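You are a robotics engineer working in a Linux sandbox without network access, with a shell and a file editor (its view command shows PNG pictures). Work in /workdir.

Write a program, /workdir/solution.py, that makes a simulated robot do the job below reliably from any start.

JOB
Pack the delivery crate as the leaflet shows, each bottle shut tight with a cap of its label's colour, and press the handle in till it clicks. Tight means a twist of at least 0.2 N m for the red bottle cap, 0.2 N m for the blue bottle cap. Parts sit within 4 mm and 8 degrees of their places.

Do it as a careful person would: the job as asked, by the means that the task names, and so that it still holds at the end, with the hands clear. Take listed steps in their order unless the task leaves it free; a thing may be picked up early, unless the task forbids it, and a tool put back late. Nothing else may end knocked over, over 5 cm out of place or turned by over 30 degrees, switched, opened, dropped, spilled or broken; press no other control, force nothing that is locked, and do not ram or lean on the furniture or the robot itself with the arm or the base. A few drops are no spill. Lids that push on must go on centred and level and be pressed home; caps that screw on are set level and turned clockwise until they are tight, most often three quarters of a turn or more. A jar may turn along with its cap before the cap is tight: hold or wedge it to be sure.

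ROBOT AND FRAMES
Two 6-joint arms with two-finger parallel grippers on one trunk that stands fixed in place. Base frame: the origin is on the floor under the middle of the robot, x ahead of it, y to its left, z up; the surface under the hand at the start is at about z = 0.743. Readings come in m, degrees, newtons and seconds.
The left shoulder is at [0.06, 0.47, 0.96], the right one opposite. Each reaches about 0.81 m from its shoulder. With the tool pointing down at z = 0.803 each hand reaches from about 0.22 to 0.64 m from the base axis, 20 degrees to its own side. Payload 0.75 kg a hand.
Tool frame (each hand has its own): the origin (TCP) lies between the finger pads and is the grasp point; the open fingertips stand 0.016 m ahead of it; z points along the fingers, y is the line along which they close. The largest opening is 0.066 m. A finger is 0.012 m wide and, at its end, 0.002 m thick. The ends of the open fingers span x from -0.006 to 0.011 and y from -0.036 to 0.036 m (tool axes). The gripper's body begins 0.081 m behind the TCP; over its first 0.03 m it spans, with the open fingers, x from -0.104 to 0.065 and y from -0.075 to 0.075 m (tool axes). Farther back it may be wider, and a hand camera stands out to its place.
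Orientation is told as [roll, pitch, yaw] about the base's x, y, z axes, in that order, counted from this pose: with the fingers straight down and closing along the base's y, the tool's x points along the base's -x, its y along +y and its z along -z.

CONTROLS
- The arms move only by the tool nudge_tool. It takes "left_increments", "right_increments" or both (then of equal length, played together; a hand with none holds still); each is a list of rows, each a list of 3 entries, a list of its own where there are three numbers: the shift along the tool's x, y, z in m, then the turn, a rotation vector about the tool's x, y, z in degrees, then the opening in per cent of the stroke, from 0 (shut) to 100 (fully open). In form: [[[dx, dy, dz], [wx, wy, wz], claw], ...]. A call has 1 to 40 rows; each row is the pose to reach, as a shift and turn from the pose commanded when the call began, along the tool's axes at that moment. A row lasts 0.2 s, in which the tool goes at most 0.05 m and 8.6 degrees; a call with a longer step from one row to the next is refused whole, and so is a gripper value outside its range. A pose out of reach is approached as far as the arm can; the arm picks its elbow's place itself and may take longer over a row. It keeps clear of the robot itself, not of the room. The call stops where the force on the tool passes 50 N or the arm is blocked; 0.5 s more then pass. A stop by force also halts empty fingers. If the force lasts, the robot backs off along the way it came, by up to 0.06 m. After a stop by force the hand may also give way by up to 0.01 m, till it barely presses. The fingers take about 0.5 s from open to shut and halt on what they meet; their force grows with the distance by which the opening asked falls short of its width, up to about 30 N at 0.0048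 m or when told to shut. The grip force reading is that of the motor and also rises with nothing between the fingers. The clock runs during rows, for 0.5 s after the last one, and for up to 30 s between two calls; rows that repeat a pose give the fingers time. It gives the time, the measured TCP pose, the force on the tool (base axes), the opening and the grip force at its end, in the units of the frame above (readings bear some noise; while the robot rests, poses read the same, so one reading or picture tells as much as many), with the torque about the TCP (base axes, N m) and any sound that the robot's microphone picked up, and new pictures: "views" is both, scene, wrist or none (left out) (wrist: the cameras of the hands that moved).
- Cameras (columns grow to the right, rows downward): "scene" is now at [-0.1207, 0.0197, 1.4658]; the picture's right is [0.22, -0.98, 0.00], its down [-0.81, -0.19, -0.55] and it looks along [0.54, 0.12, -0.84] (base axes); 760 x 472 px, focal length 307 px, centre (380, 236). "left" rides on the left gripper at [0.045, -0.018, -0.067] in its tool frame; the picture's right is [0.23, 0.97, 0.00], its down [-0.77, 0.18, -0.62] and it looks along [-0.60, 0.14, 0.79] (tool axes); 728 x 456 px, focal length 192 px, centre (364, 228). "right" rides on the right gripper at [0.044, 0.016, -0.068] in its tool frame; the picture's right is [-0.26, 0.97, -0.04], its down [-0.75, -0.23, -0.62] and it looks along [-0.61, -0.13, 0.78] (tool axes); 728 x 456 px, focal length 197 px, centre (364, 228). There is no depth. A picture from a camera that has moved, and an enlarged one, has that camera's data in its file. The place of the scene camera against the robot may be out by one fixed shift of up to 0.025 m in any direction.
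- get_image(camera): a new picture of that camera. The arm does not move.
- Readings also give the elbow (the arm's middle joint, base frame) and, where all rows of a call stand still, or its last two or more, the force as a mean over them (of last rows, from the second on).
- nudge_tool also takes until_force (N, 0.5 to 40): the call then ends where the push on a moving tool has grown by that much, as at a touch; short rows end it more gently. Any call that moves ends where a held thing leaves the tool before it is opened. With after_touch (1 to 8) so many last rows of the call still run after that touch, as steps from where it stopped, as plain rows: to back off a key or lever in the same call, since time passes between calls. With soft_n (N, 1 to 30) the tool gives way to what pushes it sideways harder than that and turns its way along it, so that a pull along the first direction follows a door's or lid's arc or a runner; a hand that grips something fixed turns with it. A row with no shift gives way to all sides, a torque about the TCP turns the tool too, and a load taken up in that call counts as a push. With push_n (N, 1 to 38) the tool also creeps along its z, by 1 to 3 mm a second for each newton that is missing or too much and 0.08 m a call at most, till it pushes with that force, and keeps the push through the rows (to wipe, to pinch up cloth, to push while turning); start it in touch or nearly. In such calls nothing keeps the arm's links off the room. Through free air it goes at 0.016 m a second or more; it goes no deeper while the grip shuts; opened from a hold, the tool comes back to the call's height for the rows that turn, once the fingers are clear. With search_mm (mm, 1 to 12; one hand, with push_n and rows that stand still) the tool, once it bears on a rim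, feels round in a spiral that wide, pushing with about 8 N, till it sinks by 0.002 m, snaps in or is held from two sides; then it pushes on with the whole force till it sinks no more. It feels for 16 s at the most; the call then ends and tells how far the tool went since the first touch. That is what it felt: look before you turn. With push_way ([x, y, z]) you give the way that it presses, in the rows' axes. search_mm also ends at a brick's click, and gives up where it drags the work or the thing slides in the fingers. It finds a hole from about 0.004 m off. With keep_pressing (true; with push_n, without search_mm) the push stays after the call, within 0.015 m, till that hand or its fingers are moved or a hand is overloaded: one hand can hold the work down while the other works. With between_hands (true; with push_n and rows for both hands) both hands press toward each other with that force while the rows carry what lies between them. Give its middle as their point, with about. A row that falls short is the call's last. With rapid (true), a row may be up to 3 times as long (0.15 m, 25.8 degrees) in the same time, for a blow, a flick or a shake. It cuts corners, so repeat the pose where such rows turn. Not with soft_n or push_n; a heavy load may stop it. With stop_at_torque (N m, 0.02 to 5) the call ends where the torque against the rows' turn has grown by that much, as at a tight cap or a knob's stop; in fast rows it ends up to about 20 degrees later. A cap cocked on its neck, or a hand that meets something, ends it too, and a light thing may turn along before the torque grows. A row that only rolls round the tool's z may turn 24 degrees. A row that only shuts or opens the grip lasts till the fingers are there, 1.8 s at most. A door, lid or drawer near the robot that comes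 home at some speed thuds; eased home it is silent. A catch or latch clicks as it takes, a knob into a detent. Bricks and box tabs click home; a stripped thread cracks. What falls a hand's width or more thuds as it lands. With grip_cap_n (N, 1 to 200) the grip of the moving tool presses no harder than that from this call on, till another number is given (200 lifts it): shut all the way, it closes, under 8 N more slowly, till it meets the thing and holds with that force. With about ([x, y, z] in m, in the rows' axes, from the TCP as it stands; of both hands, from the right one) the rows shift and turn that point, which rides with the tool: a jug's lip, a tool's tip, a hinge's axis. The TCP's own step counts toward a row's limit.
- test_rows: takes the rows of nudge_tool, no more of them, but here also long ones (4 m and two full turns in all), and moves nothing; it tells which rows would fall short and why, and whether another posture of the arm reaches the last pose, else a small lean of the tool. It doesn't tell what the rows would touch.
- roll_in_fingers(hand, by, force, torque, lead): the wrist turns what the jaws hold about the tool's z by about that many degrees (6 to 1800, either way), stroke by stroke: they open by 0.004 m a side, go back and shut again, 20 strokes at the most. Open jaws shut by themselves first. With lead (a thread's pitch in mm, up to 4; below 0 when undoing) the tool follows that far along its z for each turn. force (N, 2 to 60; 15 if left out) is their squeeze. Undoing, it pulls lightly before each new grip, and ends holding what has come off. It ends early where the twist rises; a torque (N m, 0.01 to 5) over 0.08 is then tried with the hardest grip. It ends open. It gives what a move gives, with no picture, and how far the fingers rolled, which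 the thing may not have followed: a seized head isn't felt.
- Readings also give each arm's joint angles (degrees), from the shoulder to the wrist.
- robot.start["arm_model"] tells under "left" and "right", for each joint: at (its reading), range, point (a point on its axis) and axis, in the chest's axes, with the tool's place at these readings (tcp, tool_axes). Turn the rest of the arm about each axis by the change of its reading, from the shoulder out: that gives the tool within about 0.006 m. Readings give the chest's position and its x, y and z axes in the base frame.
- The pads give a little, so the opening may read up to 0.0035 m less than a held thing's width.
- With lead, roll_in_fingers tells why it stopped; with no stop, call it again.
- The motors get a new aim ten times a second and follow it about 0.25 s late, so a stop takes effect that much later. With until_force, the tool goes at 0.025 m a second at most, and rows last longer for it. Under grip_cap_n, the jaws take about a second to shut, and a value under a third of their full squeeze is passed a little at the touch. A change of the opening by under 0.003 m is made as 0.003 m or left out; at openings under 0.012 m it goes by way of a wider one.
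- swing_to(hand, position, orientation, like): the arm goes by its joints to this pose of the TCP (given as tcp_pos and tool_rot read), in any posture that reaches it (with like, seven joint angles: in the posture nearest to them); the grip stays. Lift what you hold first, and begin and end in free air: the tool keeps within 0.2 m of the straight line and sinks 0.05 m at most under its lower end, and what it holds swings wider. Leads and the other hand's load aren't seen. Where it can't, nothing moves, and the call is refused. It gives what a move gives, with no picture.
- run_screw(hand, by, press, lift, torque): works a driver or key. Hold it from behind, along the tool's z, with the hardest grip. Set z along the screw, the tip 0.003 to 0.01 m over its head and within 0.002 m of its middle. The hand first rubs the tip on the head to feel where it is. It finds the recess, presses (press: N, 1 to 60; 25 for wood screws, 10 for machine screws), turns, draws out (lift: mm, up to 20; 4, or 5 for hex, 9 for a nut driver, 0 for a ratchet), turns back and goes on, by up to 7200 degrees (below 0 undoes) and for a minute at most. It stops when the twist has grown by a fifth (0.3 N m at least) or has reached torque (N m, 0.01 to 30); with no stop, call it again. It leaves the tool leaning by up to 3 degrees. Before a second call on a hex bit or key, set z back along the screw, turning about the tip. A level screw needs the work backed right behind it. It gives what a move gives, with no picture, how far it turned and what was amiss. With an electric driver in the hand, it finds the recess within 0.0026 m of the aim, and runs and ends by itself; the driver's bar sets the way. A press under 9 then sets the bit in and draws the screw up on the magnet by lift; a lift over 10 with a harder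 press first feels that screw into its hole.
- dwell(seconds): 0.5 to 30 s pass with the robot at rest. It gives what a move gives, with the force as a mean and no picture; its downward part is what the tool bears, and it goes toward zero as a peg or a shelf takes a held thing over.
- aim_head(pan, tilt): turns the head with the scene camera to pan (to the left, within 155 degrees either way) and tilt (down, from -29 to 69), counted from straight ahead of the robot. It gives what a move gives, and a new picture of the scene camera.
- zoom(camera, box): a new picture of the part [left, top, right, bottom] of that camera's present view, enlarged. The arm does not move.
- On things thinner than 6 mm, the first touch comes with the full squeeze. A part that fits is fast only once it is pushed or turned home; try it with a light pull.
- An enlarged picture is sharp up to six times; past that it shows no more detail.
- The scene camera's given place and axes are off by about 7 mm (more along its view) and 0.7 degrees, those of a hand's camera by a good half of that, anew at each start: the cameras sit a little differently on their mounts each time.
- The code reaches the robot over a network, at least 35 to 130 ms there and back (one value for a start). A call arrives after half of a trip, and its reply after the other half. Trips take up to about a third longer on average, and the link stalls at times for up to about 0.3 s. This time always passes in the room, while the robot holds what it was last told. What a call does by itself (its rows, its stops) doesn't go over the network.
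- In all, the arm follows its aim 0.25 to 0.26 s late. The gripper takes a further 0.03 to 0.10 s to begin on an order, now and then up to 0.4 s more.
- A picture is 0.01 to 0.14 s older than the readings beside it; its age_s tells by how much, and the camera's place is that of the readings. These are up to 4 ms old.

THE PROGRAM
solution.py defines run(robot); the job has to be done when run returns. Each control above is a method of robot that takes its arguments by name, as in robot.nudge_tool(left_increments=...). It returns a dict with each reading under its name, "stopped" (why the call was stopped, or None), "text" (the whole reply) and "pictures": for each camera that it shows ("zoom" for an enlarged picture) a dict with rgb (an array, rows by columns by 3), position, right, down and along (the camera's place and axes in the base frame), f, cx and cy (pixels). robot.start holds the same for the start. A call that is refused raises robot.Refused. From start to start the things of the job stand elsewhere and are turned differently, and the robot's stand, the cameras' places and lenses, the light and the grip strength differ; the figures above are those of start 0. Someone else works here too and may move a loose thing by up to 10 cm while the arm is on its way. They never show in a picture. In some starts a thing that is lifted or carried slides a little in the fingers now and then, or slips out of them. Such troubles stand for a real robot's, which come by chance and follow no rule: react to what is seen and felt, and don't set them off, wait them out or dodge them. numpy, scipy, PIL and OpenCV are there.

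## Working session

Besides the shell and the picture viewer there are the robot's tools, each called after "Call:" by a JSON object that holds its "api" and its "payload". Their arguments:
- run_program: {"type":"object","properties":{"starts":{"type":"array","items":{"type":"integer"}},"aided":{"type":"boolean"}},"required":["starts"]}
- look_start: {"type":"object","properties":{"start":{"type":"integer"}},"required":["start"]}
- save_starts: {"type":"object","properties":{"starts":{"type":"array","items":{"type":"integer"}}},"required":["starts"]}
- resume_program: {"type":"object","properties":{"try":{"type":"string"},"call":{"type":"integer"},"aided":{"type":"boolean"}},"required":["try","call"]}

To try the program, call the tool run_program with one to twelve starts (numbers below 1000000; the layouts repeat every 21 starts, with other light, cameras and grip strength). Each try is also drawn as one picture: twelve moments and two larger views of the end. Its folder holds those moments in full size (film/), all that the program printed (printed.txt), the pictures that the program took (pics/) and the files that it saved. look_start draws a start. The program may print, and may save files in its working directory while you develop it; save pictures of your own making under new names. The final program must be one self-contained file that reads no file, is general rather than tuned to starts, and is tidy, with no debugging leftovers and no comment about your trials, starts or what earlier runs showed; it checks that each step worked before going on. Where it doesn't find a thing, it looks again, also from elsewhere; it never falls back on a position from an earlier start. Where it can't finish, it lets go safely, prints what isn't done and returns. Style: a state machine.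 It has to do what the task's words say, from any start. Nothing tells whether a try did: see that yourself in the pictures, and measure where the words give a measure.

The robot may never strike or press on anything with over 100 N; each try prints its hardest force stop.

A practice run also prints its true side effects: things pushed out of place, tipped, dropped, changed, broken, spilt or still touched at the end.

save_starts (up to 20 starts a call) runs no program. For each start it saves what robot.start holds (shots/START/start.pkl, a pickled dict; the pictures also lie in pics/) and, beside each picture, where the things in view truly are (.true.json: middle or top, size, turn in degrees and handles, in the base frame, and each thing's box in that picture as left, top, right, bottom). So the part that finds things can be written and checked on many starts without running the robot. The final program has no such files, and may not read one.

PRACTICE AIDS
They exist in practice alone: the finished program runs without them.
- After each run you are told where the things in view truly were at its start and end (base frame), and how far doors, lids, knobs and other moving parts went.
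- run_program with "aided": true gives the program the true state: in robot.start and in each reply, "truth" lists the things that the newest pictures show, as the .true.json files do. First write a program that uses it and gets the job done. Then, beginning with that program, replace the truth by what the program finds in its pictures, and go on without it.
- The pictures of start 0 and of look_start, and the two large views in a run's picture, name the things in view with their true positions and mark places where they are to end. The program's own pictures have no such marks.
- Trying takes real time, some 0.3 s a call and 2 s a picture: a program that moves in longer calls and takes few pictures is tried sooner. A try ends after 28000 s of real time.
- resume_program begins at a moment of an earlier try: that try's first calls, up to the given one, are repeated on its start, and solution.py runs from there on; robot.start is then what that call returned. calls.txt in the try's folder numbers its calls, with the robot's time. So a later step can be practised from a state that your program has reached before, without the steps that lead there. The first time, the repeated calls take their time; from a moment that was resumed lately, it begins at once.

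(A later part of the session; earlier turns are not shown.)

```bash
cd /workdir && ls && wc -l src/*.py exp/*.py && cat build.sh
```

```text
__pycache__
build.sh
exp
pics
runs
shots
solution.py
src
start0
tmp
tools
   223 src/arms.py
   159 src/geom.py
   384 src/job.py
   146 src/models.py
   296 src/planner.py
   499 src/vision.py
   290 src/workplace.py
    46 exp/base.py
    25 exp/e1.py
     4 exp/e10.py
     2 exp/e11.py
    22 exp/e12.py
    21 exp/e13.py
    15 exp/e14.py
     2 exp/e15.py
    14 exp/e16.py
    38 exp/e2.py
    22 exp/e3.py
    24 exp/e4.py
    13 exp/e5.py
    21 exp/e6.py
     9 exp/e7.py
     5 exp/e8.py
    26 exp/e9.py
    43 exp/rec.py
    86 exp/trace.py
  2435 total
#!/bin/bash
# build.sh            -> final solution.py ; build.sh eN -> dev build with exp/rec.py and exp/eN.py
cd /workdir
cat $(for m in $(cat src/ORDER); do echo src/$m.py; done) > solution.py
if [ -n "$1" ]; then cat exp/rec.py tools/common.py >> solution.py; for e in "$@"; do cat exp/$e.py >> solution.py; done; fi
python3 -m py_compile solution.py && wc -l solution.py
```

```bash
cd /workdir && cat src/job.py && cat exp/trace.py && cat exp/e11.py
```

```text
# ---------------------------------------------------------------- the job

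PATIENCE = 6
TIGHT, CAP_PITCH = 0.2, 3 * MM


@dataclass(eq=False)
class Seat:
    """A place that the leaflet shows: in mm on the crate or on another seat's thing, and how deep the part goes in."""
    shape: Shape
    at: tuple
    yaw: float
    depth: float
    drop: float
    host: "Seat" = None
    thing: Body = None
    done: bool = False


def leaflet():
    """The leaflet's steps in their order, each with its seats."""
    bottles = [Seat(BOTTLE[colour], (48 * end, 30.8 * s, FLOOR), 0, 56, 105) for colour, end in ((RED, -1), (BLUE, 1)) for s in (-1, 1)]
    return [[Seat(LONG_DIVIDER, (0, 0, FLOOR), 0, 56, 72)],
            [Seat(SHORT_DIVIDER, (17 * s, 0, FLOOR), 90 * DEG, 56, 72) for s in (-1, 1)],
            [Seat(ICE_PACK, (0, 30.8 * s, FLOOR), 90 * DEG, 56, 72) for s in (-1, 1)],
            bottles,
            [Seat(CAP[bottle.shape.colour], (0, 0, 127), 0, 11, 30, bottle) for bottle in bottles],
            [Seat(HANDLE, (0, 0, 27.5), 0, 38, 58)]]


def slip_spread(shape, first=False):
    """How a held thing may lie off its supposed pose, in the tool's axes."""
    flat = np.r_[3 * MM, 0.3 * MM * first, 3 * MM, 0.6 * DEG * first, 4 * DEG, 0.4 * DEG * first]
    return flat if shape in DIVIDERS else np.maximum(flat, loose(0.5 * MM, 2 * DEG))


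def is_tight(twists):
    """Whether a stroke's twists have gone well past the mark, or stay past it while the pads slip."""
    return twists[-1] > 1.5 * TIGHT or min(twists[-3:]) > 1.15 * TIGHT


class Job:
    """The state machine. Each state is a method that gives the next one."""

    def __init__(self, robot):
        self.rig = Rig(robot)
        self.place = Workplace(self.rig)
        self.planner = Planner(self.place)
        self.steps, self.seat, self.carry = leaflet(), None, None
        self.seats, self.tries, self.giving_up, self.unfound = sum(self.steps, []), 0, False, set()

    @property
    def arm(self):
        return self.carry.grip.arm

    @property
    def mm(self):
        return MM * self.place.crate.scale

    def host_of(self, seat):
        return seat.host.thing if seat.host else self.place.crate

    def goals_for(self, seat):
        count = seat.shape.symmetry or 24
        return [Frame(upright(*np.multiply(seat.at, self.mm), seat.yaw + 2 * math.pi * k / count), self.host_of(seat))
                for k in range(count)]

    def loose_things(self, shape):
        return [thing for thing in self.place.all_of(shape) if all(thing is not seat.thing for seat in self.seats)]

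    def travel(self, arm, q):
        arm.trim = np.eye(4)
        arm.follow(self.planner.route(arm, q))

    def park(self, arm):
        if not arm.at_home:
            self.travel(arm, arm.home)

    def hand_at(self, height, shift=0.0, dip=0.0):
        """The hand's pose that holds the load so high over its goal, shifted and dipping toward the goal's x."""
        return shifted(self.carry.goal.pose, Z * height) @ pose(X * shift, rot(Y * dip)) @ inverse(self.arm.load.T)

    def load_offset(self):
        return step_to(self.carry.goal.pose, self.carry.thing.pose)

    def run(self, state):
        setbacks = collections.Counter()
        while state:
            try:
                state = state()
            except Setback as setback:
                print(f"{state.__name__}: {setback}")
                setbacks[self.seat] += 1
                self.planner.failed += [self.carry] * (state in (self.grasp, self.bring, self.enter, self.sink))
                self.giving_up = setbacks[self.seat] >= PATIENCE
                state = self.recover if setbacks[self.seat] < PATIENCE + 3 else self.report

    def survey(self):
        for arm in self.rig.arms:
            arm.follow(arm.sweep(arm.q, arm.home))
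        self.place.survey()
        return self.plan

    def unblocking(self, thing):
        """A carry that takes away what keeps the hands from a thing, or None."""
        place = self.place
        movable = [other for other in place.things if other.parent is place.table and other is not thing and other.shape in SMALL_THINGS]
        for other in sorted(movable + [place.crate] * (not self.steps[0][0].thing), key=lambda other: other.gap(thing, 0.2))[:4]:
            if self.planner.can_take(thing, place.obstacles(thing, other)) and (carry := self.planner.set_aside(other, thing)):
                return carry
        return None

    def clearing(self):
        """A carry that frees a cap which no hand could take once the bottles stand in the crate, or None."""
        place, planner = self.place, self.planner
        bottles = [Body(seat.shape, self.goals_for(seat)[0].T, place.crate, place.crate.scale) for seat in self.steps[3]]
        for cap in self.loose_things(CAP[RED]) + self.loose_things(CAP[BLUE]):
            later = [thing for thing in place.obstacles(cap) if thing.shape not in (ICE_PACK, *DIVIDERS, *BOTTLE.values())]
            if not planner.can_take(cap, later + bottles) and (carry := planner.set_aside(cap, place.crate) or self.unblocking(cap)):
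                return carry
        return None

    def filling(self, seat):
        """The best carry that fills a seat or brings a thing nearer to it, or None."""
        planner, things, aim = self.planner, self.loose_things(seat.shape), (self.goals_for(seat), seat.drop * self.mm)
        carries = [planner.carry(thing, *aim) for thing in things]
        if not any(carry and carry.cost < 4 for carry in carries):
            ways = [False] * (seat.shape in SMALL_THINGS) + [True] * (seat.shape in (HANDLE, *DIVIDERS))
            carries += [planner.relay(thing, *aim, in_air) for thing in things for in_air in ways]
        if not any(carries):
            carries = [self.unblocking(thing) for thing in things]
        return min(filter(None, carries), key=lambda carry: carry.cost, default=None)

    def plan(self):
        seats = next(filter(None, ([seat for seat in step if not seat.done] for step in self.steps)), None)
        if not seats or self.giving_up:
            return self.inspect
        self.seat = max(seats, key=lambda seat: bool(seat.thing) + min(norm(self.goals_for(seat)[0].pose[:3, 3] - arm.shoulder)
                                                                       for arm in self.rig.arms))
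        if self.seat.thing:
            return self.tighten if self.seat.host else self.press
        self.place.take_stock()
        if set(self.place.missing()) - self.unfound:
            return self.search
        self.carry = not any(seat.thing for seat in self.steps[3]) and self.clearing() or self.filling(self.seat)
        if not self.carry:
            raise Setback(f"no hand can bring the {self.seat.shape.name}")
        return self.approach

    def search(self):
        for arm in self.rig.arms:
            self.park(arm)
        for farther in (False, True):
            if self.place.missing():
                self.place.search(farther)
        self.unfound = set(self.place.missing())
        if not self.loose_things(self.seat.shape):
            self.unfound = set()
            raise Setback(f"the {self.seat.shape.name} is not in sight")
        return self.plan

    def approach(self):
        arm, thing, grip = self.arm, self.carry.thing, self.carry.grip
        other = self.rig.other(arm)
        if not other.load:
            self.park(other)
        arm.opening = grip.opening
        self.travel(arm, arm.joints(backed_off(thing.pose @ grip.T, STANDOFF)))
        spread = loose(2 * MM, 2 * DEG) if other.load else sliding(3 * MM, 3 * DEG * bool(thing.shape.symmetry), 0.5 * MM)
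        before = thing.skin
        if self.place.sight(arm, thing, spread) < 0.5:
            raise Setback(f"the {thing.shape.name} is not where it was")
        return self.grasp if other.load or np.abs(thing.skin - before).max() < 5 * MM else self.plan

    def grasp(self):
        arm, thing, grip = self.arm, self.carry.thing, self.carry.grip
        T, giver = thing.pose @ grip.T, self.rig.other(arm)
        arm.glide(backed_off(T, 0.03), T, speed=0.04)
        if not -4.5 * MM < arm.set_jaws(0) - grip.width < 2.5 * MM + 0.012 * (thing.shape is ICE_PACK):
            raise Setback(f"the fingers missed the {thing.shape.name}")
        thing.put(thing.pose, arm.hand)
        thing.T[1, 3] -= apply(thing.T @ grip.T, PAD)[1]
        arm.load = thing
        if giver.load:
            self.let_go(giver, 0.02)
            self.park(giver)
        else:
            arm.glide(shifted(arm.hand.T, 0.025 * Z), speed=0.05)
        self.place.sight(arm, thing, slip_spread(thing.shape, True))
        return self.bring

    def bring(self):
        self.travel(self.arm, self.arm.joints(self.hand_at(0 if self.carry.onward else self.hover)))
        if self.carry.onward:
            self.carry = self.carry.onward
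            return self.approach
        self.tries, self.rig.clicked = 0, False
        return self.enter if self.depth else self.set_down

    @property
    def depth(self):
        return self.seat.depth * self.mm if self.carry.goal.rides_on(self.place.crate) else 0.0

    @property
    def hover(self):
        return self.depth + 16 * MM

    def look_at_load(self):
        return self.place.sight(self.arm, self.arm.load, slip_spread(self.arm.load.shape), *[self.place.crate] * bool(self.depth))

    def again(self, state, trouble):
        self.tries += 1
        if self.tries > 4:
            raise Setback(f"the {self.carry.thing.shape.name} {trouble}")
        return state

    def set_down(self):
        self.look_at_load()
        self.arm.glide(self.hand_at(0), speed=0.02)
        self.arm.glide(self.hand_at(-1 * MM), speed=0.002, press=3)
        return self.release

    def foot_height(self):
        """How high the highest corner of the load's foot is over the goal."""
        load = self.carry.thing
        foot = load.shape.corners[load.shape.corners[:, 2] < load.shape.low[2] + 1 * MM]
        return load.point(foot)[:, 2].max() - self.carry.goal.pose[2, 3]

    def enter(self):
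        """Bring the load's foot past the rim. A divider turns in the fingers if its far end catches, so that end leads, clear of its wall."""
        arm, depth = self.arm, self.depth
        self.look_at_load()
        far_end = -math.copysign(arm.load.shape in DIVIDERS, apply(inverse(arm.load.T), PAD)[0])

        def at(height, lead):
            dip = 2.5 * MM * lead * far_end
            return self.hand_at(depth + height * MM + abs(dip), -1.6 * MM * lead * far_end, dip / arm.load.shape.high[0])

        for poses in ([at(10, 1)], [at(3, 1)], [at(-5, 1), at(-7, 0.5), at(-11, 0)]):
            arm.glide(*poses, speed=0.012)
        self.look_at_load()
        if self.foot_height() < depth - 4.5 * MM:
            return self.sink
        arm.glide(shifted(arm.hand.T, 0.015 * Z), self.hand_at(self.hover), speed=0.04)
        return self.again(self.enter, "catches on the rim")

    def sink(self):
        """Lower the load in steps till it bears on its seat."""
        arm = self.arm
        for height in np.linspace(self.load_offset()[2], 0, 2 + int(max(0, self.load_offset()[2]) / 0.016))[1:]:
            arm.glide(self.hand_at(height), speed=0.025)
            if self.load_offset()[2] > height + 6 * MM:
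                break
        else:
            arm.glide(self.hand_at(-2 * MM), speed=0.005, press=4)
        self.look_at_load()
        if self.foot_height() < 3 * MM:
            return self.release
        arm.glide(shifted(self.hand_at(self.foot_height() + 5 * MM), rot(Z * 2.4 * self.tries) @ X * 1.5 * MM), speed=0.02)
        return self.again(self.sink, "does not go home")

    def let_go(self, arm, play):
        arm.load = None
        arm.follow([arm.q])
        arm.set_jaws(arm.width + play)
        arm.glide(backed_off(arm.hand.T, STANDOFF), speed=0.06)

    def release(self):
        arm, thing, goal = self.arm, self.carry.thing, self.carry.goal
        thing.put(shifted(goal.pose, Z * max(0, self.load_offset()[2])) if self.depth else self.place.laid_down(thing), goal.parent)
        self.let_go(arm, 0.012)
        if self.depth:
            self.seat.thing, self.seat.done = thing, thing.shape in (ICE_PACK, *DIVIDERS, *BOTTLE.values())
            self.check_seat(arm)
        else:
            self.place.sight(arm, thing, sliding(3 * MM, 3 * DEG))
        return self.plan

    def tighten(self):
        """Screw a cap down stroke by stroke, till the twist is well over what is asked."""
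        cap = self.seat.thing
        arm, first, stroke = self.planner.stroke(cap)

        def at(angle, rise=0.0):
            return pose(cap.point(pinch_point(cap)) + Z * rise, rot(-Z * angle * DEG)) @ first

        def turn(start, end, pitch=0.0):
            angles = np.linspace(start, end, 2 + int(abs(end - start) / 8))[1:]
            arm.follow([arm.joints(at(angle, -pitch * (0.3 + angle / 360))) for angle in angles])
            return arm.twist

        self.park(self.rig.other(arm))
        arm.opening = CAP_OPENING
        self.travel(arm, arm.joints(at(0, 0.025)))
        self.check_seat(arm)
        arm.glide(at(0), speed=0.03)
        friction = 0
        for _ in range(math.ceil(900 / stroke)):
            friction, angle, twists = max(friction, turn(0, 5)), 5, [0]
            if abs(arm.set_jaws(0) - 35 * self.mm) > 4 * MM:
                raise Setback(f"the fingers missed the {cap.shape.name}")
            while angle < stroke and not is_tight(twists):
                start, angle = angle, min(stroke, angle + (10 if twists[-1] > 0.4 * TIGHT else 25))
                twists.append(turn(start, angle, CAP_PITCH) - friction)
            arm.set_jaws(CAP_OPENING)
            self.check_seat(arm)
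            if is_tight(twists):
                arm.glide(at(angle, 0.025), speed=0.05)
                print(f"the {cap.shape.name} is tight at {max(twists):.2f} N m")
                self.seat.done = True
                return self.plan
            friction = max(friction, -turn(angle, 0))
        raise Setback(f"the {cap.shape.name} does not get tight")

    def press(self):
        """Lean on the handle's bar with the fingertips, harder and harder, till it clicks."""
        handle = self.seat.thing
        arm, touch = self.planner.push(handle, Z * 169.8 * self.mm, 0.01)
        self.park(self.rig.other(arm))
        arm.opening = 0.01
        self.travel(arm, arm.joints(shifted(handle.pose @ touch, 0.02 * Z)))
        self.check_seat(arm)
        for height in (8 * MM, 0):
            arm.glide(shifted(handle.pose @ touch, Z * height), speed=0.02)
        for force in range(10, 43, 4):
            self.seat.done = self.rig.clicked
            arm.lean(force)
            if self.seat.done or norm(step_to(handle.pose @ touch, arm.hand.T)[:3]) > 0.012:
                break
        self.seat.done = self.rig.clicked
        arm.lean(0)
        arm.glide(shifted(arm.hand.T, 0.025 * Z), speed=0.04)
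        if not self.seat.done:
            raise Setback("the handle did not click")
        print("the handle has clicked in")
        return self.plan

    def check_seat(self, arm):
        """Look at the thing in the present seat. Where it is gone or stands proud, the seat counts as empty again."""
        seat, thing = self.seat, self.seat.thing
        shown = self.place.sight(arm, thing, sliding(0.7 * MM, 0.6 * DEG, 2.5 * MM), self.place.crate)
        if shown < 0.3 or norm(thing.pose[:3, 3] - self.goals_for(seat)[0].pose[:3, 3] + Z * 2 * MM * bool(seat.host)) > 4.5 * MM:
            seat.thing, seat.done = None, False
            if shown < 0.3:
                self.place.things.remove(thing)
            raise Setback(f"the {thing.shape.name} does not sit in its place")

    def recover(self):
        """After a setback: take the empty hands away, and put down what is still held."""
        if self.place.ground is None:
            return self.report if self.giving_up else self.survey
        for arm in self.rig.arms:
            if arm.load and arm.set_jaws(0) < 2.5 * MM:
                self.place.things.remove(arm.load)
                arm.load = None
            if not arm.load and not arm.at_home:
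                arm.set_jaws(min(STROKE, arm.width + 0.012))
                arm.glide(backed_off(arm.hand.T, 0.02), speed=0.05)
                self.park(arm)
        for arm in self.rig.arms:
            if arm.load:
                self.carry = self.planner.put_back(arm)
                return self.bring
        return self.plan

    def inspect(self):
        """With the hands clear, look once more at the parts that show."""
        for arm in self.rig.arms:
            self.park(arm)
        for self.seat in self.steps[4] + self.steps[5]:
            if self.seat.done:
                self.check_seat(self.rig.left)
        return self.report

    def report(self):
        undone = [seat.shape.name for seat in self.seats if not seat.done]
        print("not done: " + ", ".join(undone) if undone else "the crate is packed")


def run(robot):
    job = Job(robot)
    job.run(job.survey)

# ---- dev tracing: writes trace.txt, overlays and state pickles
import re, resource, traceback
def T_(*a): print(re.sub(r'-?\b0\.0\b','0',re.sub(r'\[ ','[',re.sub(r'(?<=\S) +',' ',' '.join(map(str,(_R.n,*a)))))),file=_TR,flush=True)
def short(b): return ''.join(x[0] for x in b.shape.name.upper().split())
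STATES='survey plan search approach grasp bring set_down enter sink release tighten press recover inspect report'.split()
_KEEP={}
def _wrap(cls,name,make):
    o=_KEEP.setdefault((cls,name),cls.__dict__[name]); f=make(o)
    if not isinstance(f,property): f.__name__=name
    setattr(cls,name,f)
class Halt(BaseException): pass
def instrument(R,job,pics=True,out='trace.txt',stop=lambda job,name:False,save=True):
    global _R,_TR; _R=R; _TR=open(out,'w') if out else sys.stdout
    np.set_printoptions(precision=1,floatmode='fixed'); last=[]
    def off(): return rel(job.carry.thing,job.carry.goal.pose) if job.carry else np.ones(6)*999
    def err(w,t):
        B=true_bodies(R.last.get('truth') or [],w.crate.scale); c=[b for b in B if b.shape is CRATE]; m=[b for b in B if b.shape is t.shape and norm(b.middle-t.middle)<.03]
        if not(c and m): return ''
        b=min(m,key=lambda b:norm(b.middle-t.middle)); d=((t.middle-w.crate.middle)-(np.array(b.centre)-c[0].middle))/MM
        return 'ERR %s'%d.round().astype(int) if abs(d).max()>2.2+2*(t.shape in (HANDLE,ICE_PACK)) else 'ok'
    def look(o):
        def f(*a): last[:]=o(*a); return list(last)
        return f
    def sight(o):
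        def f(w,arm,t,sp,*hosts):
            before={b:b.T for b in (t,*hosts)}; r=o(w,arm,t,sp,*hosts); tr=step_to(np.eye(4),arm.trim)[:3]/MM
            T_(' fit %.2f'%r,err(w,t),*['%s%s'%(short(b),d if b is t else d[[0,1,5]]) for b in before if abs(d:=step_to(np.eye(4),inverse(before[b])@b.T)/UN).max()>.9],*['trim',tr]*int(abs(tr).max()>2),('off %s'%off()) if job.carry and job.carry.thing is t and norm(off()[:3])<100 else '')
            if pics: cv2.imwrite('a%d.jpg'%R.n,np.hstack([overlay(p,w.things,w.things)[:456] for p in last]),[cv2.IMWRITE_JPEG_QUALITY,92])
            last.clear(); return r
        return f
    def follow(o):
        def f(a,path,**k):
            r=o(a,path,**k); e=step_to(a.tool(path[-1]),a.hand.T)/UN; near=a.load and norm(off()[:3])<100
            if abs(e).max()>3.5 or near or abs(a.force).max()>12: T_(' move',*(['off',off()] if near else ['err',e]),'F',a.force.round().astype(int),'w %.1f'%(a.width/MM))
            return r
        return f
    def set_jaws(o):
        def f(a,w):
            r=o(a,w)
            if not w: T_(' shut %.1f'%(a.width/MM))
            return r
        return f
    def twist(o):
        def f(a): v=o.fget(a); print('%.0f'%(v*100),end=' ',file=_TR); return v
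        return property(f)
    def call(o):
        def f(s,c,**k):
            r=o(s,c,**k)
            if r.get('heard') or r.get('stopped'): T_(' !!',r.get('heard') or '',r.get('stopped') or '')
            return r
        return f
    def stock(o):
        def f(w,*a):
            b={t:t.middle for t in w.things}; o(w,*a)
            for t in b:
                if t not in w.things: T_(' !! gone',short(t),(b[t]/MM).round())
                elif norm(t.middle-b[t])>3*MM: T_(' !! shifted',short(t),(t.middle-b[t])/MM)
            for t in w.things:
                if t not in b: T_(' !! found',short(t),(t.middle/MM).round(),'lean %.0f'%(lean_of(t.pose)/DEG),err(w,t))
        return f
    def state(o):
        def f(j):
            name=o.__name__; c=j.carry
            if save: save_state((j,name),'s%d.pkl'%R.n) if not os.path.exists('s%d.pkl'%R.n) else 0
            if stop(j,name): raise Halt
            T_(name.upper(),*([c.grip.arm.side,short(c.thing),'cost %.1f open %.0f'%(c.cost,c.grip.opening/MM),'tilt %.0f %.0f'%(180-lean_of(c.thing.pose@c.grip.T)/DEG,180-lean_of(c.goal.pose@c.grip.T)/DEG),j.seat.at if j.depth else 'air' if c.onward else 'table'] if name=='approach' else []))
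            try: return o(j)
            except Setback as e: T_(' !! SETBACK',e); raise
        return f
    def stroke(o):
        def f(p,cap): r=o(p,cap); T_(' stroke',r[0].side,'tilt %.0f'%(180-lean_of(r[1])/DEG),r[2]); return r
        return f
    for cls,name,make in [(Workplace,'look',look),(Workplace,'sight',sight),(Workplace,'take_stock',stock),(Workplace,'search',stock),(Arm,'follow',follow),(Arm,'set_jaws',set_jaws),(Arm,'twist',twist),(Rig,'call',call),(Planner,'stroke',stroke)]+[(Job,n,state) for n in STATES]: _wrap(cls,name,make)
def drive(R,job,state='survey'):
    try: job.run(getattr(job,state))
    except Halt: pass
    except Exception: T_('!! CRASH',traceback.format_exc()); raise
    finally:
        u=resource.getrusage(0); T_('!! end %.0fs cpu %.0fs %.0f MB'%(time.time()-R.t0,u.ru_utime+u.ru_stime,u.ru_maxrss/1024),'undone',sum(not s.done for s in job.seats))
def resume(robot,run,n,**k):
    R=Rec(robot); R.n=n; job,name=load_state(f'/workdir/runs/{run}/s{n}.pkl',R); instrument(R,job,**k); return R,job,name
def tr(R,name,near=None):
    c=[x for x in R.last.get('truth') or [] if name in x['name']]
    if near is not None and c: c=[min(c,key=lambda x:norm(np.subtract(x['centre'],near)))]
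    return [(x['centre'],x['yaw'],x['tilt']) for x in c]
def run(robot):
    R=Rec(robot); job=Job(R); instrument(R,job,pics=False); drive(R,job)
```

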